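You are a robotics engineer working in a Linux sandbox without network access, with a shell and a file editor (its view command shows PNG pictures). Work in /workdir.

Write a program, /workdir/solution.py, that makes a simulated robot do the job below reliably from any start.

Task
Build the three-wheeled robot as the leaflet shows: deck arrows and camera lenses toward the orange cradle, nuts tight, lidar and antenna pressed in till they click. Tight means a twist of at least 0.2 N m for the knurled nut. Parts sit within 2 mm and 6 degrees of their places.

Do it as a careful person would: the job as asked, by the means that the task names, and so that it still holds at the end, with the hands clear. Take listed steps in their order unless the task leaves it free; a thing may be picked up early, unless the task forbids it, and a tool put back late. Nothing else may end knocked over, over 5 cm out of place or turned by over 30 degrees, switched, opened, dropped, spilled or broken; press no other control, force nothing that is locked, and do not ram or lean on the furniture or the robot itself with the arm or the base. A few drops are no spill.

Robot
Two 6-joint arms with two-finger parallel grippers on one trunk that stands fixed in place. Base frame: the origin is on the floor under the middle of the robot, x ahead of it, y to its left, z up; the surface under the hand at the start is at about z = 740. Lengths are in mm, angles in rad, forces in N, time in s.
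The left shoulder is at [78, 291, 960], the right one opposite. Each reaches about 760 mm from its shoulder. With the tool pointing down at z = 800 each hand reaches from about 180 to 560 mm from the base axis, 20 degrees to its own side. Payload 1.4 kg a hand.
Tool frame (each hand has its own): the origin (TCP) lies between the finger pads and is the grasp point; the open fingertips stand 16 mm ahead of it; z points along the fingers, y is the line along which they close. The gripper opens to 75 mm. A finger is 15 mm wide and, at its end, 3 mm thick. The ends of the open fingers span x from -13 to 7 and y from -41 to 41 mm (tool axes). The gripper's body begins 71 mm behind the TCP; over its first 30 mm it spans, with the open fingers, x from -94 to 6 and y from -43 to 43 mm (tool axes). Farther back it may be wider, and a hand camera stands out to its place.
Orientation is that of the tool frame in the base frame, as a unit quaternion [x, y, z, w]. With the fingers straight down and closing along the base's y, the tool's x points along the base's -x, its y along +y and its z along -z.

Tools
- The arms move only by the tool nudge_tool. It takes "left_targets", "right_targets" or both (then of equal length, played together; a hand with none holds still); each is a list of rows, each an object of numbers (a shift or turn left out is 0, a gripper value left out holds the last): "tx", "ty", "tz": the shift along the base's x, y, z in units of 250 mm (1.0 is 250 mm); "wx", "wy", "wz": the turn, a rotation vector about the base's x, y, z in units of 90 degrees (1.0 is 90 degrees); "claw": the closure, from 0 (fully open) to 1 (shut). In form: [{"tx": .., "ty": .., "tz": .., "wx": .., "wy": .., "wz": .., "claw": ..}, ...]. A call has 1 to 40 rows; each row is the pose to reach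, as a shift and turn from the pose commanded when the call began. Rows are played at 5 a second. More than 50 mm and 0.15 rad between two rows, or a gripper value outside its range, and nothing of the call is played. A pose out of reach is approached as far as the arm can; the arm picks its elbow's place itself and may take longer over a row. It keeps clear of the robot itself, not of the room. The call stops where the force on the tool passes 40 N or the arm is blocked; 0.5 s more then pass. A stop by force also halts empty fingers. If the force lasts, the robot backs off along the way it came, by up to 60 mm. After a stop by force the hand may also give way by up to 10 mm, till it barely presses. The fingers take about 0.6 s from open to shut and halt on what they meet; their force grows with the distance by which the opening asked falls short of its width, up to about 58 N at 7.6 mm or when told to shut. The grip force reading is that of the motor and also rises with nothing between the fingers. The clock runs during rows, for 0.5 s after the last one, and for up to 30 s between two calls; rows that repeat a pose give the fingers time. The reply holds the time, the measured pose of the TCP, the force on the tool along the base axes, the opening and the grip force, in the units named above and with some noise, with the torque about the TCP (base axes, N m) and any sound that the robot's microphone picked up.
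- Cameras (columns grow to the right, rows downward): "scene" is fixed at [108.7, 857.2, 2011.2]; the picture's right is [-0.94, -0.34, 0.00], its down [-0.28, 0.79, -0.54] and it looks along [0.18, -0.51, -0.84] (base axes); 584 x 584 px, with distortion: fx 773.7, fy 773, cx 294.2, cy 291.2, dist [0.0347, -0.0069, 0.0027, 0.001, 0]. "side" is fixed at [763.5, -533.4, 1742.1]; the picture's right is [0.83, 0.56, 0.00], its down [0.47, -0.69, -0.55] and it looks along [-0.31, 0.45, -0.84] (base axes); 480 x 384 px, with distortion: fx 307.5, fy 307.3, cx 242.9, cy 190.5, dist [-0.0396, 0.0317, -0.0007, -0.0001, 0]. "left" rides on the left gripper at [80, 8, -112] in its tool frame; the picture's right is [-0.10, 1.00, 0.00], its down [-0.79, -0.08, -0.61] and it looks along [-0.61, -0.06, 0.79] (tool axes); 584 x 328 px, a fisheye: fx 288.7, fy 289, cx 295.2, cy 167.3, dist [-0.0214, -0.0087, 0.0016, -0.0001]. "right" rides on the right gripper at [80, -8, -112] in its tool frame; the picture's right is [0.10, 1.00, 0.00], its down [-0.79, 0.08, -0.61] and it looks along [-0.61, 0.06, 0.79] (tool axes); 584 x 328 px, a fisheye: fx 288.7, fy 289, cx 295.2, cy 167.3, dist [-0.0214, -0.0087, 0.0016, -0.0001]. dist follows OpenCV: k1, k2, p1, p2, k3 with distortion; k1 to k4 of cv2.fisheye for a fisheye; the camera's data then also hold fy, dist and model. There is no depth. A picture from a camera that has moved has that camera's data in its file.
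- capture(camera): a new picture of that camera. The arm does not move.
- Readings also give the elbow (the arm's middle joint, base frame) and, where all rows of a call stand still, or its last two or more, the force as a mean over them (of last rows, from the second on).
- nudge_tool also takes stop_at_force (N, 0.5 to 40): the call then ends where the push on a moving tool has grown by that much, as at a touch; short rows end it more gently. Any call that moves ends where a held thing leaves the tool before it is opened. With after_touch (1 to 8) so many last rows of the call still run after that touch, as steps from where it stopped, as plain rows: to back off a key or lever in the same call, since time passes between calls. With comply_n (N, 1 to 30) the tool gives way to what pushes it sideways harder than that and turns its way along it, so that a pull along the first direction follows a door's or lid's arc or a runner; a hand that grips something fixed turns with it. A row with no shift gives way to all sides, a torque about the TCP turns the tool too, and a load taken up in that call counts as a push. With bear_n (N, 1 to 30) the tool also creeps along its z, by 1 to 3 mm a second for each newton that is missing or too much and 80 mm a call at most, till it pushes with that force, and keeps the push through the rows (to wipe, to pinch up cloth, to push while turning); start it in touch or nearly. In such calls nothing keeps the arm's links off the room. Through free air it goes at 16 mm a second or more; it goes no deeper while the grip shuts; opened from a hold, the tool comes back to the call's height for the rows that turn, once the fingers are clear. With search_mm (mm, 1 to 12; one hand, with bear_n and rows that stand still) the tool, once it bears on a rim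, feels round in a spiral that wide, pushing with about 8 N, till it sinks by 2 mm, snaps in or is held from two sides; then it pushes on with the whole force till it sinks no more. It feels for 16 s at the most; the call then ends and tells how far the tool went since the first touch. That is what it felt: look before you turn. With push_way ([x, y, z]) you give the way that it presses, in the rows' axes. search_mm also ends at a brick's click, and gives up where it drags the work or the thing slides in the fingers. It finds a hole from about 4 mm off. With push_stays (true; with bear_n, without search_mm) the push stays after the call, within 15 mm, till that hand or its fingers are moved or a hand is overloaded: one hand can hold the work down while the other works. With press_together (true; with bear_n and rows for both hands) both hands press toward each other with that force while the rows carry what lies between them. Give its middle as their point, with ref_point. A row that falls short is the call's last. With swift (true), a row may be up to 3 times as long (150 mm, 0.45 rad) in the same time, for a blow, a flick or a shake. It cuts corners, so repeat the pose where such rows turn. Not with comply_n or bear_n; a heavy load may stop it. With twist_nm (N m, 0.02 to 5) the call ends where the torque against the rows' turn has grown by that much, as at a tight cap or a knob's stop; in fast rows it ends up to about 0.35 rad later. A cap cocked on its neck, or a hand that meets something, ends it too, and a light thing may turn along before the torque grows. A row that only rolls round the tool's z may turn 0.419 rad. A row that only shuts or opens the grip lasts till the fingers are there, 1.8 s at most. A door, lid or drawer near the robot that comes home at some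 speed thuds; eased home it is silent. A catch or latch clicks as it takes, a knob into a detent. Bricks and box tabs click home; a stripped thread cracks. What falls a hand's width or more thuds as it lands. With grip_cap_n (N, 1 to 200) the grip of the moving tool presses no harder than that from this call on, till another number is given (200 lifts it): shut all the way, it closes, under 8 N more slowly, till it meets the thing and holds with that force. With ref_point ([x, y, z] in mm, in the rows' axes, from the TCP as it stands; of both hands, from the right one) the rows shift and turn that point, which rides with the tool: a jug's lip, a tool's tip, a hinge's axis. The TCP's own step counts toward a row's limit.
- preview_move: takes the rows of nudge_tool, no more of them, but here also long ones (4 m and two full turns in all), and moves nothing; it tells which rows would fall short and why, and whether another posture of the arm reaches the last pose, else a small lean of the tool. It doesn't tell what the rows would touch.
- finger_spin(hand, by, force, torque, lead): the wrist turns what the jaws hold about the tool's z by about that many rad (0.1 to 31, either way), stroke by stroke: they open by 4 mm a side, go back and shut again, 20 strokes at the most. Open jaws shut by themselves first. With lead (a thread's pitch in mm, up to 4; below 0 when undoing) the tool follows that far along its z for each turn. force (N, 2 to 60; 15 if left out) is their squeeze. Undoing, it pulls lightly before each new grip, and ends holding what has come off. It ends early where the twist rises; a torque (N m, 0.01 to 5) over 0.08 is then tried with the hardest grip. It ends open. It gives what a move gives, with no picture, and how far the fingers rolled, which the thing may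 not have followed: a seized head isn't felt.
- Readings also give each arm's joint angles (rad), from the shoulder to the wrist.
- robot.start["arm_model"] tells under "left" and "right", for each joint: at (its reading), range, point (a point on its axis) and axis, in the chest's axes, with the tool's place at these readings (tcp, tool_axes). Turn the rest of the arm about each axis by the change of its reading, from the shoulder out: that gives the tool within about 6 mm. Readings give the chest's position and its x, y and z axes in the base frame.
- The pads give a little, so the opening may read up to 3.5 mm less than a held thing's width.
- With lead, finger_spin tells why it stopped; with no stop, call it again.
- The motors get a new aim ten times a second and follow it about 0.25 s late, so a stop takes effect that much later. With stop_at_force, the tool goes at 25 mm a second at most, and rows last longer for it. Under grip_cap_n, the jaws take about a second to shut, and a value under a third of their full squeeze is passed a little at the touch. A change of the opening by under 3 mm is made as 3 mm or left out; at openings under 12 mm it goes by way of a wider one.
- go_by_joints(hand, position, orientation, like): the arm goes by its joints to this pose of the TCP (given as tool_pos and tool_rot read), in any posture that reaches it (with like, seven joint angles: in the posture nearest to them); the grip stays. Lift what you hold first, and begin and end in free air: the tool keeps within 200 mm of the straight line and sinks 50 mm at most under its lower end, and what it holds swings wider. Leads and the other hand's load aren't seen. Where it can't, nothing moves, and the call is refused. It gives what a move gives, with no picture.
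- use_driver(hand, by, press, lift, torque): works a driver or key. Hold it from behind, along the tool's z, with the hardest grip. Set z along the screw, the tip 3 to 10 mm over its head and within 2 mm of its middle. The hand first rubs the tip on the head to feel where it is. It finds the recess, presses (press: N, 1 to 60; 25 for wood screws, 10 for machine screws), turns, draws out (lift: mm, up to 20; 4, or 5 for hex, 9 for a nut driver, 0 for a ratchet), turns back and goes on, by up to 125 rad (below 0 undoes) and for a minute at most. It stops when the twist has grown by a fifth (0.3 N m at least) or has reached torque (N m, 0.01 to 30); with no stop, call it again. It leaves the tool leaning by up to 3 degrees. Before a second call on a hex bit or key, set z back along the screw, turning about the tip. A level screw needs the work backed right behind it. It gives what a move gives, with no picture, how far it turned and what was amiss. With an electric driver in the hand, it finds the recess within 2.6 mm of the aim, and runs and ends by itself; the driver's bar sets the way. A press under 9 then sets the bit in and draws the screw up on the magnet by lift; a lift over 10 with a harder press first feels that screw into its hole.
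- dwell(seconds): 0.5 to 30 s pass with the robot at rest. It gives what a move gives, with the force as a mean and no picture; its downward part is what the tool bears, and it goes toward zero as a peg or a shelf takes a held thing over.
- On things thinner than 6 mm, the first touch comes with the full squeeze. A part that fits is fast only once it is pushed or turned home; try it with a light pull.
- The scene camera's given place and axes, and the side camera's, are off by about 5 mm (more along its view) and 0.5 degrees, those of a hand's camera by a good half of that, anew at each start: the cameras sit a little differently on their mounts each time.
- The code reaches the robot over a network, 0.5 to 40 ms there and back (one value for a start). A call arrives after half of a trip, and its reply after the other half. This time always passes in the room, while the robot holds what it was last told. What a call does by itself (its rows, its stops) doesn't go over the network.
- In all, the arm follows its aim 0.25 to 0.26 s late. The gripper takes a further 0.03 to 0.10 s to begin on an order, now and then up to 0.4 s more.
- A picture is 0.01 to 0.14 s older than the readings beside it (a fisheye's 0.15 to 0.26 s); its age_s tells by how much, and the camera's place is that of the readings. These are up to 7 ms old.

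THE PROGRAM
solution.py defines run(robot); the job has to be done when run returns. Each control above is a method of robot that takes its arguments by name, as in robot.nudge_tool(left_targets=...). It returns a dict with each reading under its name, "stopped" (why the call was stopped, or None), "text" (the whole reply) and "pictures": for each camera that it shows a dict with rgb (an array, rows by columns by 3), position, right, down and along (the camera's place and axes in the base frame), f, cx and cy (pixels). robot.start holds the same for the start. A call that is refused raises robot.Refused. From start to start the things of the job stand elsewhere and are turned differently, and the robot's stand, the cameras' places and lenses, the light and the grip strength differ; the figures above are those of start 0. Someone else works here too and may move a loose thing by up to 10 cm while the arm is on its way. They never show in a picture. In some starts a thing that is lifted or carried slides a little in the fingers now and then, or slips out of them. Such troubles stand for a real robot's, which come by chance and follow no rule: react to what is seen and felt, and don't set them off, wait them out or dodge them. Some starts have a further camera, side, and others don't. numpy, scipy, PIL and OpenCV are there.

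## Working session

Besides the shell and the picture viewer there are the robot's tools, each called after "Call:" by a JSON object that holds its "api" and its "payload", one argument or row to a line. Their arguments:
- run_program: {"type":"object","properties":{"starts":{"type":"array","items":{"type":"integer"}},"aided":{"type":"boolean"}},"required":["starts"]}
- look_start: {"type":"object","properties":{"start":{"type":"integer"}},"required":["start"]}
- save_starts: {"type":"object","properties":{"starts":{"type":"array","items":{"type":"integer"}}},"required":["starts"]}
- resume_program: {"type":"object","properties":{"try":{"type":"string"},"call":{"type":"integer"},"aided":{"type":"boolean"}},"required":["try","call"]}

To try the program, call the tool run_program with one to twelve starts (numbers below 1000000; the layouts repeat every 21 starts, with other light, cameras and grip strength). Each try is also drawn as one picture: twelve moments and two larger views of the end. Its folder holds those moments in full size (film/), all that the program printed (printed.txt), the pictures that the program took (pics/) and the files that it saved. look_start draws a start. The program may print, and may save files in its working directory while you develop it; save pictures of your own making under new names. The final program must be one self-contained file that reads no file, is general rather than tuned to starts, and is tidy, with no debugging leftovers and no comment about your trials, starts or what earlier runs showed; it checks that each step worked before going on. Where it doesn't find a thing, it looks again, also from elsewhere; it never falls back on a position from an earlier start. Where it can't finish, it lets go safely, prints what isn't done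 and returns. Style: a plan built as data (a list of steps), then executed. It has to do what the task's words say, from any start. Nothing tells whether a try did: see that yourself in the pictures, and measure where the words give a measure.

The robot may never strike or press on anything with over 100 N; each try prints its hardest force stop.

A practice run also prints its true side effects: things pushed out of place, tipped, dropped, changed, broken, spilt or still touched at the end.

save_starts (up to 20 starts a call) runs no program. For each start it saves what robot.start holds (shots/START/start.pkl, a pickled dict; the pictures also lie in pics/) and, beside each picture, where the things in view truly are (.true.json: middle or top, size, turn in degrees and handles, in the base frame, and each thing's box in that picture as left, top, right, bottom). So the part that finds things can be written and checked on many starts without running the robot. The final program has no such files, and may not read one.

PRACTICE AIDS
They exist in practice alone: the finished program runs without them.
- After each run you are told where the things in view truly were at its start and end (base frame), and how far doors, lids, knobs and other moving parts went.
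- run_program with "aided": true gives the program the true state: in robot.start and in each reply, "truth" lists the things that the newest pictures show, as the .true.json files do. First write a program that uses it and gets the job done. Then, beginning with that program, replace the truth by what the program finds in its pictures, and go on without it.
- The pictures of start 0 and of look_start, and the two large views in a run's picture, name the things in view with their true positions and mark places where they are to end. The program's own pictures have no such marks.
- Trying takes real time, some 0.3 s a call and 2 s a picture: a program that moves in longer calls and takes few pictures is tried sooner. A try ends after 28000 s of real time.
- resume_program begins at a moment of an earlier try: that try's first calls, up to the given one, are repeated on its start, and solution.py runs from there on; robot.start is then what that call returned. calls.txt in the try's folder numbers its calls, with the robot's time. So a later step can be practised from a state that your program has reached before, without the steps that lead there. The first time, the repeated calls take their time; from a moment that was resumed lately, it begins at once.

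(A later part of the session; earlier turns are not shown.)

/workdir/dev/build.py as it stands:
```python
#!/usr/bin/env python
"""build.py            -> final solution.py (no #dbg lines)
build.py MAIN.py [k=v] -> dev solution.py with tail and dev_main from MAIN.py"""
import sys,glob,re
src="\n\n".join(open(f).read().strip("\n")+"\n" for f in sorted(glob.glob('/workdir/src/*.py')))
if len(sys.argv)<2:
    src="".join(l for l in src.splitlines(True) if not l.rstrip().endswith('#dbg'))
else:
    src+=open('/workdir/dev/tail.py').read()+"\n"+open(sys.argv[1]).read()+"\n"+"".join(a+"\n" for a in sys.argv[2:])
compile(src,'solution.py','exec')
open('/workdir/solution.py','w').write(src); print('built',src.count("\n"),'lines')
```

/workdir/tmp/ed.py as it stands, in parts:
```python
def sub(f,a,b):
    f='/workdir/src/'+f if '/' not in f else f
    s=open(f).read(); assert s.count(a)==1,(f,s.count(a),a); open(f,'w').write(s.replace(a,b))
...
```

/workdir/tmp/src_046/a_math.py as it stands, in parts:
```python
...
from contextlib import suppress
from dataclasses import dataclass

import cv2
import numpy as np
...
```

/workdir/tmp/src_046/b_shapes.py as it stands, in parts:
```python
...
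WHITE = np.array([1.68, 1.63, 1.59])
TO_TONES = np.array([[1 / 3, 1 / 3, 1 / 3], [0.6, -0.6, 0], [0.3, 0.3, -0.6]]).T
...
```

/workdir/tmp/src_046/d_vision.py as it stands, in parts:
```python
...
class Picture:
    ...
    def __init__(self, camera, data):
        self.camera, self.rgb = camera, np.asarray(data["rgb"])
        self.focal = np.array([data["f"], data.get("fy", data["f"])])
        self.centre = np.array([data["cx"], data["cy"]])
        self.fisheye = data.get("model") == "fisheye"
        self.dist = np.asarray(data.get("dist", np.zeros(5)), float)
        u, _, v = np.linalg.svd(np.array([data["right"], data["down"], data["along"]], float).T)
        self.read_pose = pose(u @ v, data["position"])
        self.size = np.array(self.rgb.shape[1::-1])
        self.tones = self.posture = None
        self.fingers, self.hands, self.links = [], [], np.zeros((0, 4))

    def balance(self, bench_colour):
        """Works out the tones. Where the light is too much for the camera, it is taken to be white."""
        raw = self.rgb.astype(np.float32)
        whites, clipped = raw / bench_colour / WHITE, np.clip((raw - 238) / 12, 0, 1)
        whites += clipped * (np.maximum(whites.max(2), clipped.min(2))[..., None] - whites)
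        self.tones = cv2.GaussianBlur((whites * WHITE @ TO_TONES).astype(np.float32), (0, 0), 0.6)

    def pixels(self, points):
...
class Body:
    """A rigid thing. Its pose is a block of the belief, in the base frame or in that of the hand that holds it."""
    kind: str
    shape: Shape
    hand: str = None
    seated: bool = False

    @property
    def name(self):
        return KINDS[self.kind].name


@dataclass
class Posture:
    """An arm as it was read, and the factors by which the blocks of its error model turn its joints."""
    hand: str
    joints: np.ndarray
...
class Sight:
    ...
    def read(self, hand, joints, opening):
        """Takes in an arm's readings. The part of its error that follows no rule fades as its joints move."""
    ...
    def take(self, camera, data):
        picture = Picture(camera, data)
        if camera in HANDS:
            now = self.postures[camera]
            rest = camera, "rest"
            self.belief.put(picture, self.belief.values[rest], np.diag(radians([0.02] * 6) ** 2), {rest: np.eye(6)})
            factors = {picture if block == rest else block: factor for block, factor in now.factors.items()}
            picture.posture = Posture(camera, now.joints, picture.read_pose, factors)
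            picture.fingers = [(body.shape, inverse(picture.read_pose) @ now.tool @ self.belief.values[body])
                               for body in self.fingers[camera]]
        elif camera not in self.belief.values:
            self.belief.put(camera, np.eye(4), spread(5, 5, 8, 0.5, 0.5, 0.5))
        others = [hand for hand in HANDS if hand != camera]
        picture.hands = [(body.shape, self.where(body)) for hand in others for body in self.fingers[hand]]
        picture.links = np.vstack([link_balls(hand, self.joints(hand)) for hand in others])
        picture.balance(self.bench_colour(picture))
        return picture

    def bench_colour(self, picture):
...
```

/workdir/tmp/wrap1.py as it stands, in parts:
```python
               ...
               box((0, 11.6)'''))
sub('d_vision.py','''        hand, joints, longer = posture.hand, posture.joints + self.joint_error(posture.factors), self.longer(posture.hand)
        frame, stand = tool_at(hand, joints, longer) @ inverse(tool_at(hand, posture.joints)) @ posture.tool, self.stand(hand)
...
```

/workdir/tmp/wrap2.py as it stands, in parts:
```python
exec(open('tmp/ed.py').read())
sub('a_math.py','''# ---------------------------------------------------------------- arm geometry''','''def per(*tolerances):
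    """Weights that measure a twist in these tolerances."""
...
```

```bash
cd /workdir && cat src/j_hands.py | sed -n 330,640p; cat src/k_plan.py
```

```text
    def insert(self, arm, step, move):
        """Carries the part over its seat and gets it started there; gives the cameras that see this."""
        body, drop = arm.load, (move.target - self.seat_frame(step))[2, 3]
        way = arm.joints_for(shift(z=np.linspace(step.entry + 14 - drop, 0, 4)) @ self.tool_for(body, move.target))
        if not np.isfinite(way).all():
            raise Trouble(f"the {body.name} is not held so that it reaches its seat")
        travel(arm, way[0])
        self.see(arm, [arm.hand])
        cameras = self.watch(arm, step, way[1:])
        for _ in range(4):
            self.approach(arm, step, cameras)
            caught = self.rub(arm, step, step.entry, step.catch, 0.6)
            self.eyes.jostle(0.3, 0.5)
            if caught:
                return cameras
            self.see(arm, cameras)
            note("missed", self.state(arm, step))  #dbg
            if self.engaged(body, step, 2.5, 0.2 if step.finish == "centre" else 2):
                return cameras
            arm.follow(arm.line(shift(z=step.entry + 8 - self.height(body, step)) @ arm.tool), pace=8, touching=True)
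            self.see(arm, cameras)
        raise Trouble(f"the {body.name} does not go into its seat")

    def lower(self, arm, step, height, cameras):
        """Straightens the part and slides it down its seat to this height, in strides that grow as long as it follows.

        A spacer wedges on its stud if the soft wrist gives way, so for it the aims lead by a push straight down.
        """
        body, stalls = arm.load, 0
        stride, force, end = (4, 3, height - 1) if step.kind in SPACERS else (14, 0, height - 4)
        while stalls < 5:
            start, push = self.height(body, step), (force + 2 * stalls) * arm.give(self.foot(body, step))
            stride = min(stride, start - end)
            arm.follow(arm.line(self.aligned(body, step, start - stride), 6), pace=8, touching=True, push=push)
            now = self.height(body, step)
            note("down", self.state(arm, step), now, "to", height, "stride", stride, "lag", np.degrees(arm.aim - arm.reading))  #dbg
            if now < height + 2.5:
                return
            if start - now > max(0.4 * stride, 1.5):
                stride = min(2 * stride, 30)
                continue
            stride, stalls = 8, stalls + 1
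            if stalls % 2:
                self.rub(arm, step, now - 2.5, 0, 0)
            else:
                self.see(arm, cameras)

    def centre(self, arm, step, cameras, clicks):
        """Takes the part off the walls of its pocket, and presses it home if it sits tight."""
        body = arm.load
        self.see(arm, cameras)
        note("centre", self.miss(body, step) * np.repeat([1, 57.3], 3))  #dbg
        if not self.engaged(body, step):
            raise Trouble(f"the {body.name} rides on the rim of its pocket")
        high = self.height(body, step) > 1.2
        if norm(self.miss(body, step)[:2]) > 1.1:
            weights = per(1.2, 1.2, 2.5, 0.04, 0.04, 0.04) @ twist_at(self.foot(body, step) - arm.tool[:3, 3])
            arm.settle(self.aligned(body, step, 1.8), weights, 6, touching=True)
            note("centred", self.miss(body, step) * np.repeat([1, 57.3], 3))  #dbg
        for forces in (FORCES[:2], FORCES[1:4], FORCES[2:6]):
            if high:
                self.press(arm, self.foot(body, step), clicks, forces)
                cameras = [arm.hand]
                self.see(arm, cameras)
                high = self.height(body, step) > 1.5
                note("pressed", self.miss(body, step) * np.repeat([1, 57.3], 3))  #dbg
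        return cameras

    def press(self, arm, point, clicks, forces=FORCES):
        """Pushes straight down at this point, harder and harder, till there have been more than so many clicks."""
        park(self.rig.other(arm))
        push = arm.give(point)
        start = arm.reading + arm.friction.lag(arm.joints, np.sign(push) * (abs(push) > 2e-4))
        for force in forces:
            if self.rig.clicks == clicks:
                arm.send([start + push * force] * 2, pace=20)
                note("press", force, arm.tool[:3, 3], "F", self.rig.reply[arm.hand + "_force"], self.rig.reply[arm.hand + "_ft_torque"], "lag", np.degrees(arm.aim - arm.reading), self.rig.clicks - clicks)  #dbg
        arm.send([start], pace=35)

    def push(self, arm, body, clicks):
        """Presses on the part's top with the tips of the shut fingers."""
        arm.grip(0)
        top = carry(self.sight.where(body), (0, 0, body.shape.corners[:, 2].max()))
        tool = pose(arm.tool[:3, :3], top) @ shift(-1, 0, -15)
        arm.follow(arm.line(shift(z=8) @ tool), pace=15)
        arm.follow(arm.line(shift(z=-4) @ tool, 4), pace=6, touching=True)
        self.press(arm, top, clicks)
        arm.rise(HOVER)

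    def screw(self, body, step, whim):
        """Turns the nut down in strokes with a light grip, near the end bit by bit, and tightens it once it bears."""
        stroke = self.planner.stroke(body, self.seat_frame(step), whim)
        arm, span, angle, idle = stroke.arm, stroke.span, stroke.entry, [0.08]
        first = stroke.first  #dbg

        def tools(angles, opening):
            lifts = stroke.lift * (opening == NUT_FREE) * np.clip(np.array(angles) / BIT - 1.2, 0, 1)
            feet = pose(at=self.sight.where(body)[:3, 3]) @ shift(z=np.maximum(lifts - self.height(body, step), 0))
            return feet @ turn("z", -np.array(angles)) @ stroke.first

        def swing(end, opening):
            """Turns the hand round the nut to this angle; gives the twist that is felt there."""
            nonlocal angle
            angles, angle = np.linspace(angle, end, 40), end
            steps = abs(np.diff([angles / BIT, arm.joints_for(tools(angles, opening))[:, 2] / BEND])).max(0)
            rows = np.r_[0, steps.cumsum() / 0.55]
            angles = np.interp(np.linspace(0, rows[-1], int(rows[-1] + 1.8)), rows, angles)
            arm.swing(arm.joints_for(tools(angles, opening)), opening)
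            note("  swing", np.degrees(end), "h", self.height(body, step), "M", self.rig.reply[arm.hand + "_ft_torque"], arm.opening, self.rig.reply[arm.hand + "_gripper_force"], "lag", np.degrees(arm.aim - arm.reading), "off", twist_between(tools(end, opening), arm.tool)[:3] @ (turn("z", -end) @ pose(np.c_[np.cross(first[:3, 1], UP), first[:3, 1], UP]))[:3, :3])  #dbg
            if norm(twist_between(tools(end, opening), arm.tool)[:3]) > 11:
                raise Trouble(f"the fingers catch on something beside the {body.name}")
            return arm.read("ft_torque")[2]

        def probe(opening):
            """The twist after one short stroke. The soft arm and pads limit it, so that it cannot strip the thread."""
            swing(0, NUT_FREE)
            arm.grip(opening)
            return swing(BIT, opening)

        def tighten():
            """Tells whether the nut withstands the twist asked for, twice running, under a firmer and firmer grip."""
            empty, twists = probe(NUT_FREE), [0]
            for squeeze in (4.5, 6, 8, 8, 8, 8):
                twists.append(probe(NUT_WIDTH - squeeze) - empty)
                note("tighten", twists[-1])  #dbg
                if min(twists[-2:]) > TIGHT or twists[-1] < 0.1:
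                    break
            arm.relax()
            arm.grip(NUT_FREE)
            return np.mean(sorted(twists)[-2:]) > TIGHT - 0.04 and twists[-1] > 0.2

        park(self.rig.other(arm))
        note("stroke", arm.hand, np.degrees(span), "lift", stroke.lift, "lean", np.degrees(np.arccos(-first[2, 2])), np.degrees(arm.joints_for(tools([0, span], 0))).round().tolist())  #dbg
        if not self.reach(arm, body, inverse(self.sight.where(body)) @ tools(angle, NUT_FREE), NUT_WIDTH):
            raise Trouble(f"the {body.name} is not on its stud")
        bears = self.height(body, step) < 0.7
        for count in range(int(8.5 / LEAD / span) + 4):
            if bears and tighten():
                break
            swing(0, NUT_FREE)
            if count % 3 == 2:
                self.eyes.jostle(0.2, 0.4)
                self.sight.fit(self.eyes.shoot(arm.hand), body, 0.4)
                note("height", self.height(body, step))  #dbg
            bears = False
            while angle < span - 0.1 and not bears:
                height = self.height(body, step)
                turned = min(max((height - 0.6) / LEAD, 2 * BIT), span - angle)
                twist = swing(angle + turned, NUT_WIDTH - 2.4)
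                self.sight.nudge([body], -0.9 * LEAD * turned * UP, spread(0.01, 0.01, 0.1, 0.01, 0.01, 0.01))
                idle += [twist] * int(height > 1)
                bears = twist > np.median(idle) + 0.1 + 0.06 * (height > 2)
            bears |= self.height(body, step) < -0.9
        else:
            raise Trouble(f"the {body.name} does not get tight")
        arm.rise(HOVER)
        self.eyes.jostle(0.7, 1.5)
        self.verify(body, step, [arm.hand])

    def verify(self, body, step, cameras, height=0):
        """Checks by eye, if need be from more sides, that the part sits in its seat or this far up on it."""
        sight, eyes = self.sight, self.eyes
        seat = inverse(self.seat_frame(step)) @ shift(z=height) @ twisted(sight.where(body), self.miss(body, step))
        pictures, body.seated = [eyes.shoot(camera) for camera in cameras], False

        def trial(prior, doubt):
            """The belief, the share of edges found and the miss, when the part may be this far from its place."""
            sight.belief = prior.copy()
            sight.tie(body, eyes.parts(step.base)[0], self.seat_frame(step) @ seat, doubt)
            areas = np.array([sight.presence(picture, body)[1] for picture in pictures])
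            fits = [(sight.fit(pictures[k], body, 0.3), areas[k] ** 0.5) for k in np.argsort(-areas) if areas[k] > 170]
            shares, weights = np.array([fit for fit in fits if fit[0] is not None] or [(0, 1)]).T
            return sight.belief, np.average(shares, weights=weights), self.miss(body, step) + (0, 0, height, 0, 0, 0)

        for looks in range(3):
            if looks:
                target = carry(self.seat_frame(step), body.shape.middle)
                views = [unit(sight.where(old)[:3, 2] * (1, 1, 0)) for old in pictures]
                pictures.append(eyes.look(eyes.nearest_arm(target), target, 170, 300, 40, unlike=views))
            prior = sight.belief
            snug, share, miss = trial(prior, SNUG)
            loose, best, far = trial(prior, (1 + looks) ** 2 * LOOSE)
            note("verify", share, miss * np.repeat([1, 57.3], 3), best, far * np.repeat([1, 57.3], 3))  #dbg
            if share > 0.42 and right(miss) and (share > best - 0.08 or right(far)):
                sight.belief, body.seated = snug, not height
                return
            sight.belief = prior
        sight.belief = loose
        if best < 0.4:
            eyes.relocate([body])
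        raise Trouble(f"the {body.name} does not sit right")


# ---------------------------------------------------------------- whole steps

class Builder(Fitter):
    """Carries out the steps of the plan, and gets over mishaps."""

    def candidates(self, step):
        """The loose parts of the step's kind, the nearest to the seat first."""
        bodies = [body for body in self.eyes.parts(step.kind) if not body.seated]
        if not bodies:
            self.eyes.survey()
            raise Trouble(f"the {KINDS[step.kind].name} was not to be seen")
        return sorted(bodies, key=lambda body: norm((self.sight.where(body) - self.seat_frame(step))[:3, 3]))

    def advance(self, step, clicks, whim):
        """Makes the next move toward the step's end; tells whether that is reached."""
        self.eyes.keep(0)
        self.eyes.hints = {step.kind: shift(z=np.arange(0, step.entry + 3, 3)) @ self.seat_frame(step)}
        bodies = self.candidates(step)
        body, engaged = bodies[0], self.engaged(bodies[0], step)
        if step.kind == "stereo" and body not in self.eyes.faced:
            self.eyes.face(body)
            return False
        if engaged and step.finish == "screw":
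            self.screw(body, step, whim)
            return True
        if engaged and right(self.miss(body, step)) and (step.finish in ("rest", "centre") or self.rig.clicks > clicks):
            self.verify(body, step, [])
            return True
        for body in bodies[:1] if engaged else bodies:
            if move := self.planner.plan(body, *self.seat_frames(step), step.entry + 14, whim):
                break
        else:
            self.drag(body, whim)
            return False
        note("move", move.arm.hand, move.width, move.final, move.target[:3, 3], np.degrees(move.arm.joints_for(self.sight.where(body) @ move.grasp)), np.degrees(move.arm.joints_for(move.target @ move.grasp)))  #dbg
        arm, cameras, drop = move.arm, [move.arm.hand], (move.target - self.seat_frame(step))[2, 3]
        if not self.pick(body, move):
            return False
        if not engaged:
            arm.rise(HOVER, pace=15)
            self.see(arm, [arm.hand])
            if not move.final:
                self.set_down(arm, move.target)
                return False
            cameras = self.insert(arm, step, move)
        if step.finish != "screw":
            self.lower(arm, step, drop, cameras)
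        if step.finish == "centre":
            cameras = self.centre(arm, step, cameras, clicks)
        if step.finish == "press":
            self.press(arm, self.foot(body, step), clicks)
        self.let_go(arm, max(step.entry + 12 - drop, 30), np.zeros((6, 6)))
        if step.finish == "push" and self.rig.clicks == clicks:
            self.push(arm, body, clicks)
        if step.finish in ("press", "push"):
            if self.rig.clicks == clicks:
                raise Trouble(f"the {body.name} does not click")
            cameras = [arm.hand]
        self.verify(body, step, cameras, drop * (step.finish == "screw"))
        if step.finish == "screw":
            self.screw(body, step, whim)
        return True

    def recover(self, step):
        """Leaves both hands empty and in free air, and every part's place known."""
        for arm in sorted(self.rig.arms.values(), key=lambda arm: bool(arm.load)):
            body = arm.load
            arm.reset()
            if body:
                arm.grip(0)
            if body and arm.opening > SHUT and self.engaged(body, step):
                self.let_go(arm, step.entry + 12, spread(1, 1, 3, 2, 2, 2))
            elif body and arm.opening > SHUT:
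                if Space(arm).clearance(arm.joints[None])[0] < 20:
                    arm.rise(HOVER, pace=15)
                self.see(arm, [arm.hand])
                self.set_down(arm, self.planner.spot_for(arm))
            elif body:
                self.sight.release(body, spread(3, 3, 3, 5, 5, 5))
                arm.friction.weigh(0)
                arm.rise(HOVER)
                self.eyes.keep(0)
                self.eyes.relocate([body])
            else:
                if Space(arm).clearance(arm.joints[None])[0] < 12:
                    arm.grip(min(arm.opening + 8, OPEN))
                    arm.rise(HOVER)
                with suppress(Trouble):
                    park(arm)

    def place(self, step):
        """Takes a part of the step's kind to its seat, if need be in several moves and after mishaps."""
        clicks, mishaps, sound = self.rig.clicks, 0, True
        for moves in range(24):
            try:
                if not sound:
                    self.eyes.jostle(1.5, 2)
                    self.recover(step)
                sound = True
                if self.advance(step, clicks, min(mishaps + moves // 6, 3)):
                    return
            except self.rig.troubles as trouble:
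                print(f"Trying again: {trouble}.")
                note("TROUBLE", trouble, "" if isinstance(trouble, Trouble) else traceback.format_exc())  #dbg
                mishaps, sound = mishaps + 1, False
                if mishaps > globals().get("MAX_MISHAPS", 99): break  #dbg
        raise Trouble(f"the {KINDS[step.kind].name} could not be fitted")
# ---------------------------------------------------------------- the job

PLAN = [
    *(Step("drive", "chassis", third @ shift(78, 0, 45), 11.4) for third in THIRDS),
    *(Step("short", "chassis", third @ shift(-STUD_OUT, 0, 45), 101, (0, 12, 24, 36)) for third in THIRDS),
    Step("lower", "chassis", shift(z=60), 71, (0, 10, 20)),
    Step("computer", "lower", shift(52.1, 0, 4), 7, finish="centre"),
    Step("battery", "lower", shift(-8.1, 0, 4), 12, finish="centre"),
    *(Step("long", "chassis", third @ shift(-STUD_OUT, 0, 89), 67, (0, 12, 24, 36)) for third in THIRDS),
    Step("upper", "chassis", shift(z=114), 17),
    *(Step("nut", "chassis", third @ shift(-STUD_OUT, 0, 118), 13, (6.7,), "screw") for third in THIRDS),
    Step("antenna", "upper", shift(-30.2, 52, 12.6), 8, (2,), "press", 3),
    Step("lidar", "upper", shift(z=8.7), 8.3, (2,), "push", 3),
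    Step("stereo", "upper", shift(57.9, 0, 4), 7, finish="centre"),
]


def run(robot):
    builder, todo = Builder(Eyes(Rig(robot))), list(PLAN)
    try:
        builder.eyes.calibrate()
        builder.eyes.survey()
        checkpoint(builder.eyes, "surveyed")  #dbg
        while todo:
            note("=== STEP", len(PLAN) - len(todo), todo[0].kind)  #dbg
            builder.place(todo[0])
            todo.pop(0)
            checkpoint(builder.eyes)  #dbg
    except builder.rig.troubles as trouble:
        print(f"Giving up: {trouble}.")
        note(traceback.format_exc())  #dbg
        with suppress(*builder.rig.troubles):
            builder.recover(todo[0])
    for arm in builder.rig.arms.values():
        with suppress(*builder.rig.troubles):
            park(arm)
    print("Not fitted: " + ", ".join(KINDS[step.kind].name for step in todo) if todo else "The robot is built.")
```

```bash
cd /workdir && python - <<'E'
exec(open('tmp/ed.py').read())
sub('d_vision.py','''        self.tones = self.posture = None
''','''        self.bench_colour = self.posture = None
''')
sub('d_vision.py','''    def balance(self, bench_colour):
        """Works out the tones. Where the light is too much for the camera, it is taken to be white."""
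        raw = self.rgb.astype(np.float32)
        whites, clipped = raw / bench_colour / WHITE, np.clip((raw - 238) / 12, 0, 1)
        whites += clipped * (np.maximum(whites.max(2), clipped.min(2))[..., None] - whites)
        self.tones = cv2.GaussianBlur((whites * WHITE @ TO_TONES).astype(np.float32), (0, 0), 0.6)
''','''    @property
    @lru_cache(maxsize=3)
    def tones(self):
        """The colours, balanced by the bench's. Where the light is too much for the camera, it is taken to be white."""
        raw = self.rgb.astype(np.float32)
        whites, clipped = raw / self.bench_colour / WHITE, np.clip((raw - 238) / 12, 0, 1)
        whites += clipped * (np.maximum(whites.max(2), clipped.min(2))[..., None] - whites)
        return cv2.GaussianBlur((whites * WHITE @ TO_TONES).astype(np.float32), (0, 0), 0.6)
''')
sub('d_vision.py','picture.balance(self.bench_colour(picture))','picture.bench_colour = self.bench_colour(picture)')
sub('a_math.py','from dataclasses import dataclass\n','from dataclasses import dataclass\nfrom functools import lru_cache\n')
E
grep -n "tones\|balance" dev/*.py | cut -c1-160 | head; python tmp/mem.py 046_294
```

```text
dev/fingers.py:6:    p=Picture(cam,pic); p.balance(np.median(p.rgb[10:110,200:400].reshape(-1,3),0)+1.); hand=hand or cam
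import 94 94
tape 158 158
builder 189 200
calibrate 240 307
survey 328 341 38.058269460000005
0 drive 96 251 328 384 42
1 drive 158 275 275 384 49
2 drive 196 275 275 384 53
3 short 236 276 276 384 57
4 short 275 276 276 384 65
5 short 317 276 276 384 71
6 lower 353 277 372 384 74
7 computer 394 277 277 384 79
8 battery 443 277 277 384 85
9 long 507 289 347 384 102
10 long 545 285 347 384 113
11 long 580 286 347 384 123
12 upper 623 291 291 384 131
13 nut 741 291 291 384 136
14 nut 862 291 291 384 143
15 nut 969 291 291 384 149
16 antenna 1003 291 291 384 153
17 lidar 1044 291 291 384 157
18 stereo 1089 291 291 384 163
```

```bash
cd /workdir && rm -rf tmp/src_047 && cp -r src tmp/src_047 && python dev/build.py && awk '/^# -+ (poses|the arms|arms|shapes|parts|pictures|room|grasps|looking|handling)/{print NR": "$0}' solution.py; grep -n "^# ---" solution.py; sed -n 26,500p solution.py
```

```text
built 2791 lines
28: # ---------------------------------------------------------------- poses
160: # ---------------------------------------------------------------- shapes
491: # ---------------------------------------------------------------- pictures
1508: # ---------------------------------------------------------------- room to move
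1662: # ---------------------------------------------------------------- looking
1858: # ---------------------------------------------------------------- grasps and moves
2155: # ---------------------------------------------------------------- handling
28:# ---------------------------------------------------------------- poses
100:# ---------------------------------------------------------------- arm geometry
160:# ---------------------------------------------------------------- shapes
300:# ---------------------------------------------------------------- the kit, the station and the hand
491:# ---------------------------------------------------------------- pictures
560:# ---------------------------------------------------------------- what is known, and how well
1005:# ---------------------------------------------------------------- finding bodies
1238:# ---------------------------------------------------------------- moving the arms
1508:# ---------------------------------------------------------------- room to move
1662:# ---------------------------------------------------------------- looking
1858:# ---------------------------------------------------------------- grasps and moves
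2155:# ---------------------------------------------------------------- handling
2298:# ---------------------------------------------------------------- seating
2653:# ---------------------------------------------------------------- whole steps
2759:# ---------------------------------------------------------------- the job


# ---------------------------------------------------------------- poses

def pose(rotation=np.eye(3), at=(0, 0, 0)):
    rotation, at = np.asarray(rotation, float), np.asarray(at, float)
    out = np.zeros(np.broadcast_shapes(rotation.shape[:-2], at.shape[:-1]) + (4, 4))
    out[..., :3, :3], out[..., :3, 3], out[..., 3, 3] = rotation, at, 1
    return out


def turn(axis, angle):
    """The pose (or poses) turned about x, y or z."""
    angle = np.asarray(angle, float)
    i, j = {"x": (1, 2), "y": (2, 0), "z": (0, 1)}[axis]
    out = np.tile(np.eye(4), angle.shape + (1, 1))
    out[..., i, i] = out[..., j, j] = np.cos(angle)
    out[..., j, i], out[..., i, j] = np.sin(angle), -np.sin(angle)
    return out


def shift(x=0.0, y=0.0, z=0.0):
    return pose(at=np.stack(np.broadcast_arrays(x, y, z), -1))


def inverse(frame):
    back = np.swapaxes(frame[..., :3, :3], -1, -2)
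    return pose(back, -(back @ frame[..., :3, 3:])[..., 0])


def carry(frame, points):
    """Points of a frame (or of each of several) in the frame's parent."""
    return np.asarray(points, float) @ np.swapaxes(frame[..., :3, :3], -1, -2) + (
        frame[..., None, :3, 3] if frame.ndim > 2 else frame[:3, 3])


def spin(vector):
    return Rotation.from_rotvec(vector).as_matrix()


def twisted(frame, twist):
    """The frame shifted by twist[:3] and turned about its own origin by twist[3:], in its parent's axes."""
    return pose(spin(twist[..., 3:]) @ frame[:3, :3], frame[:3, 3] + twist[..., :3])


def twist_between(start, end):
    return np.r_[end[:3, 3] - start[:3, 3], Rotation.from_matrix(end[:3, :3] @ start[:3, :3].T).as_rotvec()]


def twist_at(offset):
    """Takes a twist to a point that lies at this offset from the twist's own."""
    out = np.eye(6)
    out[:3, 3:] = np.cross(np.eye(3), offset).T
    return out


def twist_axes(frame):
    return np.kron(np.eye(2), frame[:3, :3])


def unit(vectors):
    return vectors / np.maximum(norm(vectors, axis=-1, keepdims=True), 1e-12)


def spread(*sigmas):
    """Covariance of a pose from its spread in x, y, z (mm) and about x, y, z (degrees)."""
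    return np.diag(np.r_[sigmas[:3], radians(sigmas[3:])] ** 2)


def per(*tolerances):
    """Weights that measure a twist in these tolerances."""
    return np.diag(1 / np.array(tolerances))


# ---------------------------------------------------------------- arm geometry

SIDE = {"left": -1, "right": 1}
JOINT_LOW = np.array([-2.55, -1.535, 0.035, -1.535, -1.535, -2.059])
JOINT_HIGH = np.array([2.55, 2.059, 3.054, 1.535, 1.535, 2.059])
LINKS = np.array([(0, 0, 0), (20, 0, 0), (0, 0, 264), (-60, 0, 245), (0, 0, 74), (0, 0, 0), (44, 0, 166.3)], float)
JOINT_AXES = "zyyyxz"


def arm_base(hand):
    return np.array([60.0, -300.0 * SIDE[hand], 960.0])


def arm_frames(hand, joints, longer=0):
    """The frames of the six joints and of the tool, with an upper arm that is this much longer than drawn."""
    frame, frames = pose(at=arm_base(hand)), []
    for k, axis in enumerate(JOINT_AXES):
        frame = frame @ pose(at=LINKS[k] + UP * longer * (k == 2)) @ turn(axis, joints[..., k])
        frames.append(frame)
    return frames + [frame @ pose(at=LINKS[6])]


def tool_at(hand, joints, longer=0):
    return arm_frames(hand, joints, longer)[-1]


def jacobian(hand, joints, point, longer=0):
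    frames = arm_frames(hand, joints, longer)
    axes = np.array([frame[:3, "xyz".index(axis)] for frame, axis in zip(frames, JOINT_AXES)])
    levers = point - np.array([frame[:3, 3] for frame in frames[:6]])
    return np.vstack([np.cross(axes, levers).T, axes.T])


def joints_for(hand, tool, longer=0):
    """Joint angles for tool poses; nan where the arm is too short."""
    wrist = tool[..., :3, 3] - tool[..., :3, :3] @ LINKS[6] - arm_base(hand)
    heading = np.arctan2(wrist[..., 1], wrist[..., 0])
    m = turn("z", -heading) @ tool
    pitch = np.arctan2(m[..., 0, 2], m[..., 2, 2]) % (2 * np.pi)
    out = np.hypot(wrist[..., 0], wrist[..., 1]) - LINKS[1, 0] - LINKS[4, 2] * np.sin(pitch)
    high = wrist[..., 2] - LINKS[4, 2] * np.cos(pitch)
    upper, fore = norm(LINKS[2]) + longer, norm(LINKS[3])
    cosine = (out ** 2 + high ** 2 - upper ** 2 - fore ** 2) / (2 * upper * fore)
    bend = np.arccos(np.where(abs(cosine) <= 1, cosine, np.nan))
    shoulder = np.arctan2(out, high) - np.arctan2(fore * np.sin(bend), upper + fore * np.cos(bend))
    elbow = bend + np.arctan2(-LINKS[3, 0], LINKS[3, 2])
    return np.stack([heading, shoulder, elbow, pitch - shoulder - elbow,
                     -np.arcsin(np.clip(m[..., 1, 2], -1, 1)), np.arctan2(m[..., 1, 0], m[..., 1, 1])], -1)


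def gravity_load(hand, joints):
    """Roughly the arm's own weight on each joint, N m."""
    frames = arm_frames(hand, joints)
    masses = [(1, 1.4, (0, 0, 132)), (2, 1.0, (-45, 0, 125)), (3, 0.45, (45, 0, 65)), (5, 0.9, (3, 0, 50))]
    load = np.zeros(6)
    for link, mass, middle in masses:
        load[:link + 1] -= 0.00981 * mass * jacobian(hand, joints, carry(frames[link], middle))[2, :link + 1]
    return load


# ---------------------------------------------------------------- shapes

# Tones of a face that looks up (brightness and two colour differences, the bench being 1, 0, 0), then
# how much its brightness and its hue vary.
MATERIALS = {
    "unknown": (0.85, 0.01, 0.02, 0.6, 0.08), "bench": (1, 0, 0, 0.13, 0.016),
    "shadow": (0.8, 0, 0, 0.16, 0.018), "gloom": (0.6, 0, 0, 0.35, 0.02),
    "fixture": (1.13, 0.01, 0.01, 0.22, 0.016), "gripper": (0.55, 0.01, 0.01, 0.3, 0.02),
    "black": (0.47, 0, 0, 0.3, 0.02), "ink": (0.28, 0, -0.01, 0.3, 0.03),
    "dark": (0.6, 0, 0, 0.2, 0.018), "hole": (0.3, 0.01, 0.02, 0.65, 0.06),
    "rubber": (0.43, 0, -0.01, 0.32, 0.035), "rim": (0.4, -0.07, -0.04, 0.45, 0.08),
    "steel": (1.05, 0.01, 0, 0.33, 0.016), "alloy": (1.4, 0.02, 0.01, 0.24, 0.016),
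    "case": (0.8, 0, 0, 0.2, 0.018), "plate": (1.5, 0.03, 0.015, 0.19, 0.016),
    "white": (1.72, 0.04, 0.05, 0.14, 0.02), "label": (1.6, 0.03, 0.05, 0.35, 0.05),
    "paper": (1.55, 0.07, 0.1, 0.28, 0.025), "wood": (0.86, 0.1, 0.21, 0.28, 0.04),
    "teal": (0.97, -0.33, -0.16, 0.16, 0.06), "orange": (1.07, 0.48, 0.52, 0.25, 0.1),
    "red": (0.67, 0.5, 0.3, 0.22, 0.1), "brass": (1.05, 0.17, 0.45, 0.33, 0.07),
    "yellow": (1.34, 0.21, 0.72, 0.18, 0.08), "purple": (0.78, 0.16, -0.26, 0.22, 0.04),
    "fins": (0.66, 0.15, -0.25, 0.25, 0.04), "blue": (0.55, -0.1, -0.24, 0.25, 0.1),
}
MATERIAL = {name: index for index, name in enumerate(MATERIALS)}
MATERIAL_TABLE = np.array(list(MATERIALS.values()), np.float32)
WHITE = np.array([1.68, 1.63, 1.59])
TO_TONES = np.array([[1 / 3, 1 / 3, 1 / 3], [0.6, -0.6, 0], [0.3, 0.3, -0.6]]).T


def lit(material, upness):
    """Tones of a material on a face whose normal has this upward part."""
    light = np.clip(0.5 + 0.5 * upness, 0.42, 1).astype(np.float32)
    return MATERIAL_TABLE[material, :3] * light[..., None] ** np.array([1, 0.7, 0.7], np.float32)


def shades(tones):
    """Tones as the log of the brightness and a hue that hardly depends on it."""
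    return np.concatenate([np.log(tones[..., :1] + 0.08), tones[..., 1:] / (tones[..., :1] + 0.15)], -1)


def likeness(seen, expected, material):
    """Log likelihood of the shades seen where a material should show the expected ones."""
    bright, hue = MATERIAL_TABLE[material, 3], MATERIAL_TABLE[material, 4]
    miss = (seen - expected) ** 2
    miss = miss[..., 0] / bright ** 2 + (miss[..., 1] + miss[..., 2]) / hue ** 2
    return -np.log(bright * hue * hue) - 3.5 * np.log1p(miss / 4)


def prism(outline, bottom, top, material):
    return np.array([(x, y, z) for z in (bottom, top) for x, y in outline], float), material


def box(xs, ys, zs, material):
    return prism(list(itertools.product(xs, ys)), *zs, material)


def cylinder(radius, bottom, top, material, at=(0, 0), top_radius=None, sides=24):
    angles = np.arange(sides) * 2 * np.pi / sides
    ring = np.c_[np.cos(angles), np.sin(angles), 0 * angles] * 2 / (1 + np.cos(np.pi / sides))
    return np.vstack([ring * radius + (*at, bottom), ring * (top_radius or radius) + (*at, top)]), material


def moved(frame, solids):
    return [(carry(frame, points), material) for points, material in solids]


def threefold(solids):
    return [solid for k in range(3) for solid in moved(turn("z", k * 2 * np.pi / 3), solids)]


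class Shape:
    """Convex solids, with points along their edges and over their faces."""

    def __init__(self, solids, step=2.0):
        self.corners = np.vstack([points for points, _ in solids])
        self.middle = (self.corners.min(0) + self.corners.max(0)) / 2
        self.radius = norm(self.corners - self.middle, axis=1).max()
        planes, edges, faces, first = [], [], [], 0
        for points, material in solids:
            hull = ConvexHull(points)
            face = np.argmax(abs(hull.equations[:, None] - hull.equations).max(2) < 1e-4, axis=1)
            planes.append(hull.equations[np.unique(face)])
            for i, neighbours in enumerate(hull.neighbors):
                for j in neighbours[(neighbours > i) & (face[neighbours] != face[i])]:
                    a, b = np.intersect1d(hull.simplices[i], hull.simplices[j])
                    count = max(1, int(norm(points[a] - points[b]) / step))
                    edges += [(first + a, first + b, (k + 0.5) / count, *hull.equations[i, :3], *hull.equations[j, :3])
                              for k in range(count)]
                faces.append((points[hull.simplices[i]], hull.equations[i, :3], MATERIAL[material]))
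            first += len(points)
        self.planes = np.vstack(planes)
        self.starts = np.cumsum([0] + [len(p) for p in planes[:-1]])
        self.plane_solid = np.repeat(np.arange(len(planes)), [len(p) for p in planes])
        self.materials = np.array([MATERIAL[material] for _, material in solids])
        edges = np.array(edges)
        self.edge_ends, self.edge_part = edges[:, :2].astype(int), edges[:, 2:3]
        a, b = self.corners[self.edge_ends.T]
        self.edge_points, self.edge_ways = a + (b - a) * self.edge_part, unit(b - a)
        self.edge_faces = edges[:, 3:6], edges[:, 6:9]
        self.edge_round = (edges[:, 3:6] * edges[:, 6:9]).sum(1) > 0.85
        self._cover(faces)

    def _cover(self, faces, count=6000, keep=700):
        """Spreads points over the outside, more densely on scarce materials, so that any first few cover it evenly."""
        corners, normals, materials = (np.array(column) for column in zip(*faces))
        areas = norm(np.cross(corners[:, 1] - corners[:, 0], corners[:, 2] - corners[:, 0]), axis=1) / 2
        random = np.random.default_rng(0)
        face = random.choice(len(areas), count, p=areas / areas.sum())
        points = (corners[face] * random.dirichlet((1, 1, 1), count)[..., None]).sum(1)
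        outer = self.distance(points + 0.02 * normals[face]) > 0
        points, normals, materials = points[outer], normals[face[outer]], materials[face[outer]]
        self.material_areas = np.bincount(materials) * areas.sum() / count
        features = np.c_[points, 0.15 * self.radius * normals, 99 * materials].astype(np.float32)
        density, apart, order = self.material_areas[materials] ** -0.4, np.full(len(points), np.inf), [0]
        while len(order) < keep:
            apart = np.minimum(apart, cdist(features[order[-1:]], features, "sqeuclidean")[0] * density)
            order.append(apart.argmax())
        self.skin, self.skin_normals, self.skin_materials = points[order], normals[order], materials[order]

    def skin_areas(self, count=None):
        """The area that each of the first points of the skin stands for."""
        materials = self.skin_materials[:count]
        return self.material_areas[materials] / np.bincount(materials)[materials]

    def distance(self, points):
        """Distance from the surface, negative inside (too small off corners)."""
        planes, points = self.planes.astype(np.float32), points.astype(np.float32).T
        return np.min([(part[:, :3] @ points + part[:, 3:]).max(0) for part in np.split(planes, self.starts[1:])], 0)

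    def hit(self, origin, ways):
        """Depth (inf for a miss), material and normal at which rays from one point meet the shape."""
        heights = (self.planes[:, :3] @ origin + self.planes[:, 3]).astype(np.float32)
        slopes = (ways @ self.planes[:, :3].T).astype(np.float32) + np.float32(1e-12)
        depths = -heights / slopes
        entries = np.where(slopes < 0, depths, -np.inf)
        enter = np.maximum.reduceat(entries, self.starts, axis=1)
        leave = np.minimum.reduceat(np.where(slopes < 0, np.inf, depths), self.starts, axis=1)
        enter = np.where((enter < leave) & (enter > 0), enter, np.inf)
        solid = enter.argmin(1)
        plane = np.where(self.plane_solid == solid[:, None], entries, -np.inf).argmax(1)
        return enter.min(1), self.materials[solid], self.planes[plane, :3]


# ---------------------------------------------------------------- the kit, the station and the hand

STUD_OUT, STUD_TOP = 66.0, 131.0
THIRDS = turn("z", np.arange(3) * 2 * np.pi / 3)
STATION = turn("z", np.pi)
LYING = turn("y", np.pi / 2)
BENCH_AREA = np.array([(-235, -620), (465, 615)])
DECK_RACKS = np.array([(45, 235, 12), (45, -235, 12)])


def hexagon(far, near):
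    half = (near - far / 2) / np.sin(np.pi / 3)
    return np.vstack(carry(THIRDS, [(far, -half, 0), (far, half, 0)]))[:, :2]


def cradle(material):
    return [box(xs, (side * inner, side * 22.2), (29.9, 41.3), material) for side in (-1, 1)
            for xs, inner in (((59.9, 96.2), 18.7), ((59.9, 63.3), 14.1), ((92.7, 96.2), 14.1))]


def rim(middle, half_x, half_y, top, material):
    """A rectangular frame on a deck, given by its inner half sizes."""
    wall = 2.25
    x0, x1, y = middle - half_x, middle + half_x, half_y + wall
    return [box(xs, ys, (3.5, top), material) for xs, ys in (
        ((x0 - wall, x0), (-y, y)), ((x1, x1 + wall), (-y, y)),
        ((x0 - wall, x1 + wall), (half_y, y)), ((x0 - wall, x1 + wall), (-y, -half_y)))]


def deck(material, arrows):
    solids = [cylinder(86.05, 0, 3.5, material, sides=72),
              *threefold([cylinder(3.25, 1, 3.55, "hole", (-STUD_OUT, 0), sides=12)])]
    for x, y in arrows:
        solids += [prism([(x, y - 13.2), (x, y + 13.2), (x + 15.6, y)], 1, 3.6, "orange"),
                   box((x - 10.3, x), (y - 4.8, y + 4.8), (1, 3.6), "orange")]
    return solids


def rollers():
    """The two staggered rows of barrels round a wheel's hub."""
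    barrel = np.vstack([cylinder(5.1, 0, end, "rubber", top_radius=3.5, sides=12)[0] for end in (-8.2, 8.2)])
    return [(carry(turn("x", k * np.pi / 6) @ shift((35.7, 25.9)[k % 2], 22), barrel), "rubber") for k in range(12)]


def spacer(half, material):
    return [cylinder(7, -half, half, material), cylinder(3.05, -half - 0.05, half + 0.05, "hole", sides=12)]


# Sections of a finger: z, x from, x to, gap to the pad's plane, thickness at the front and at the back.
FINGER = np.array([(14.3, -4.6, 6.6, 0, 2.7, 2), (-12.4, -28.9, 6.6, 0.35, 7.5, 3), (-40, -60, 7.1, 2.1, 18.4, 7)])


def finger(side):
    sections = [[(front, side * gap, z), (front, side * thick, z), (back, side * gap, z), (back, side * thin, z)]
                for z, back, front, gap, thick, thin in FINGER]
    return [(np.array(a + b), "gripper") for a, b in zip(sections, sections[1:])]


def racks():
    """The racks on the bench, from the middle of the jig, in which the chassis' orange cradle points along -x."""
    solids = [box((-158, -121), (165, 385), (0, 16), "fixture"), box((-188, -163), (-406, -135), (0, 6), "fixture"),
              box((-20, 110), (-408, -372), (0, 14.5), "fixture"), box((-25, 115), (-418, -360), (0, 4), "fixture")]
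    solids += [box((-158, -121), (y + side * 18.7, y + side * 22.7), (16, 22), "fixture")
               for y in (190, 275, 360) for side in (-1, 1)]
    solids += [box((-5, 95), (y - 5, y + 5), (0, 12), "fixture") for y in (-280, -190, 190, 280)]
    solids += [cylinder(2.5, 6, 20, "steel", (-175, -155 - 46 * k), sides=8) for k in range(6)]
    return solids


CHASSIS = [prism(hexagon(96.7, 80), 25.9, 29.9, "plate"), *cradle("orange"), *threefold(cradle("black"))[6:],
           *threefold([cylinder(2.85, 29.9, 130.6, "steel", (-STUD_OUT, 0), sides=16)])]
JIG = [prism(hexagon(92.7, 75.8), 0, 25.9, "wood"),
       *threefold([box((-89.8, -81), (-14.75, 14.75), (26.4, 33.4), "dark"),
                   box((-89.8, -75.8), (-14.75, 14.75), (0, 26.4), "wood")])]
SOLIDS = {
    "station": CHASSIS + JIG,
    "chassis": CHASSIS,
    "jig": JIG,
    "racks": racks(),
    "trunk": [box((-80, 167), (-433, 433), (798, 861), "unknown"), box((-80, 110), (-300, 300), (0, 798), "unknown"),
              cylinder(32, 861, 1900, "unknown", (-48, 0), sides=8),
              *(cylinder(46, 861, 985, "unknown", arm_base(hand)[:2], sides=8) for hand in HANDS)],
    "leaflet": [box((0, 192), (-210, 210), (0, 3), "paper"),
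                *moved(turn("y", radians(29.5)), [box((0, 3), (-210, 210), (1, 303), "paper")]),
                (np.array([(x, y, z) for x, z in ((6, 3), (190, 3), (125, 210)) for y in (-140.0, 140.0)]), "unknown")],
    "drive": [box((-13.55, 13.55), (-17.55, 17.55), (-14.45, 14.45), "alloy"),
              *moved(LYING, [cylinder(11.9, -43.7, -13.55, "steel"), cylinder(11.9, -51.5, -43.7, "black"),
                             cylinder(18.2, 21.1, 40.5, "blue")]), *rollers()],
    "short": spacer(15, "ink"),
    "long": spacer(25, "red"),
    "lower": [*deck("teal", [(-12.8, -62.2), (-12.8, 62.2)]), *rim(-8.1, 18.95, 36.95, 16, "rim"),
              *rim(52.1, 17.95, 28.95, 11, "rim")],
    "upper": [*deck("white", [(-27.5, -50.1)]), *rim(57.9, 12.9, 33.9, 11, "black"),
              cylinder(18.5, 3.5, 17, "black", sides=32), cylinder(10.1, 3.5, 17.05, "hole"),
              cylinder(7.5, 3.5, 12.6, "brass", (-30.2, 52)), cylinder(3.6, 3.5, 12.65, "hole", (-30.2, 52), sides=12)],
    "nut": [cylinder(13.1, 6.3, 17, "brass"), cylinder(5.9, 0, 6.3, "brass"),
            cylinder(2.8, -0.05, 17.05, "hole", sides=12)],
    "battery": [box((-17.65, 17.65), (-35.5, 35.5), (0, 30), "yellow"), box((-12, 12), (-25, 25), (1, 30.1), "label")],
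    "computer": [box((-16.5, 16.5), (-27.6, 27.6), (0, 16.7), "purple"),
                 box((-12.9, 12.9), (-22.5, 22.5), (16.7, 22), "fins")],
    "stereo": [box((-11.5, 11.5), (-32.55, 32.55), (0, 27.55), "case"),
               box((-11.45, 11.45), (-32.5, 32.5), (1, 27.6), "fixture"),
               box((0, 11.6), (-30, 30), (11, 24.9), "black")],
    "lidar": [cylinder(9.1, 0, 8.3, "black"), cylinder(24.65, 8.3, 22.3, "dark", sides=32),
              cylinder(23.1, 22.3, 43.35, "black", sides=32), cylinder(23.05, 23, 43.4, "dark", sides=32)],
    "antenna": [cylinder(3.2, -8, 0, "brass", sides=12), cylinder(6.2, 0, 24.4, "black", sides=16),
                cylinder(4.6, 24.4, 78, "black", top_radius=3.6, sides=16)],
    "finger+": finger(1),
    "finger-": finger(-1),
    "palm": [box((-98, 10), (-66, 66), (-75, -38), "unknown"), cylinder(33, -260, -75, "unknown", (-44, 0), sides=8),
             box((-20, 68), (-12, 12), (-122, -106), "unknown")],
}
SHAPES = {kind: Shape(solids) for kind, solids in SOLIDS.items()}

UPRIGHT = np.eye(4)[None]
SIDES = (*turn("x", radians([90, 270])), *turn("y", radians([90, 270])))
TUMBLES = (*SIDES, turn("x", np.pi))
ROUND = turn("z", np.arange(24) * np.pi / 12)
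HALF_TURNS = turn("z", np.array([0, np.pi]))
ROUND_BOTH_WAYS = np.concatenate([ROUND, ROUND @ turn("x", np.pi)])


@dataclass
class Kind:
    """What the bodies of one shape have in common: how they stand, the turns that don't matter, how they may fall."""
    name: str
    stances: np.ndarray
    turns: np.ndarray
    tumbles: tuple = ()
    tilts: float = radians(2)
    raised: float = 1.0
    swing: float = np.pi


KINDS = {
    "station": Kind("chassis in its jig", STATION[None], UPRIGHT),
    "leaflet": Kind("leaflet", UPRIGHT, UPRIGHT, tilts=radians(0.01), raised=0, swing=0.6),
    "lower": Kind("lower deck", UPRIGHT, UPRIGHT, tilts=radians(6)),
    "upper": Kind("upper deck", UPRIGHT, UPRIGHT, tilts=radians(6)),
    "battery": Kind("battery", UPRIGHT, HALF_TURNS, TUMBLES),
    "computer": Kind("computer", UPRIGHT, HALF_TURNS, TUMBLES),
    "drive": Kind("drive unit", turn("y", radians([-11.3, -11.3, -11.3, 0])) @ turn("x", radians([0, -16, 16, 0])),
                  UPRIGHT, tuple(turn("y", radians(-11.3)) @ SIDES[:2]), radians(9)),
    "lidar": Kind("lidar", turn("y", radians([0, 27])), ROUND, TUMBLES[::2], radians(5)),
    "antenna": Kind("antenna", np.array([np.eye(4), turn("y", radians(91))]), ROUND),
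    "long": Kind("long spacer", np.array([np.eye(4), LYING]), ROUND_BOTH_WAYS, tilts=radians(6)),
    "nut": Kind("nut", UPRIGHT, ROUND, TUMBLES[::2]),
    "stereo": Kind("stereo camera", UPRIGHT, UPRIGHT, TUMBLES),
    "short": Kind("short spacer", np.array([np.eye(4), LYING]), ROUND_BOTH_WAYS, tilts=radians(6)),
}


def finger_balls():
    """Balls (x, y, z, radius) that fill the finger on the side of +y, its pad at y = 0."""
    balls = []
    for z in (14.5, 11, 7, 3, -2, -8, -15, -23, -32, -42, -52):
        back = np.interp(-z, (-16, 12.4, 40, 52), (-5, -29, -60, -96))
        radius = np.interp(-z, (-16, 12.4, 40, 52), (1.5, 3.7, 9.2, 12))
        count = int((7 - back - 2 * radius) / max(4, 1.5 * radius)) + 2
        balls += [(x, radius, z, radius) for x in np.linspace(back + radius, 7 - radius, count)]
    return np.array(balls)


FINGER_BALLS = finger_balls()
PALM_BALLS = np.array([(x, y, -66, 12) for x in np.linspace(-85, -2, 6) for y in np.linspace(-32, 32, 5)]
                      + [(x, y, -88, 14) for x in np.linspace(-80, -8, 4) for y in (-29, 0, 29)]
                      + [(-44, 0, z, 31) for z in (-110, -135, -165)] + [(x, 0, -114, 7) for x in range(0, 70, 12)])


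def hand_balls(hand, opening):
    """Balls that fill a hand, in its tool frame. They swell away from the tips, where the hand's place is less sure."""
    one = FINGER_BALLS + (0, opening / 2, 0, 0)
    balls = np.vstack([one, one * (1, -1, 1, 1), PALM_BALLS, (82, -8 * SIDE[hand], -115, 16)])
    balls[:, 3] += 0.025 * np.maximum(np.hypot(balls[:, 0], balls[:, 2]) - 30, 0)
    return balls


def link_balls(hand, joints):
    """Balls along the wrist and the arm, in the base frame."""
    frames = arm_frames(hand, joints)
    along = [(3, [(-64, 0, 72, 40), (0, 0, 30, 38), (0, 0, 0, 42)]),
             (2, [(0, 0, 0, 50), (-55, 0, 45, 52), *((-60, 0, z, 44) for z in (100, 150, 200))]),
             (1, [(0, 0, 264 * u, 48) for u in (0.55, 0.78)])]
    return np.concatenate([placed(frames[link], np.array(balls, float)) for link, balls in along], -2)


def placed(frame, balls):
    middles = carry(frame, balls[:, :3])
    return np.concatenate([middles, np.broadcast_to(balls[:, 3:], middles.shape[:-1] + (1,))], -1)


# ---------------------------------------------------------------- pictures

class Picture:
    """One picture with its lens, and with what the arms hid from it."""

    def __init__(self, camera, data):
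        self.camera, self.rgb = camera, np.asarray(data["rgb"])
        self.focal = np.array([data["f"], data.get("fy", data["f"])])
        self.centre = np.array([data["cx"], data["cy"]])
        self.fisheye = data.get("model") == "fisheye"
```

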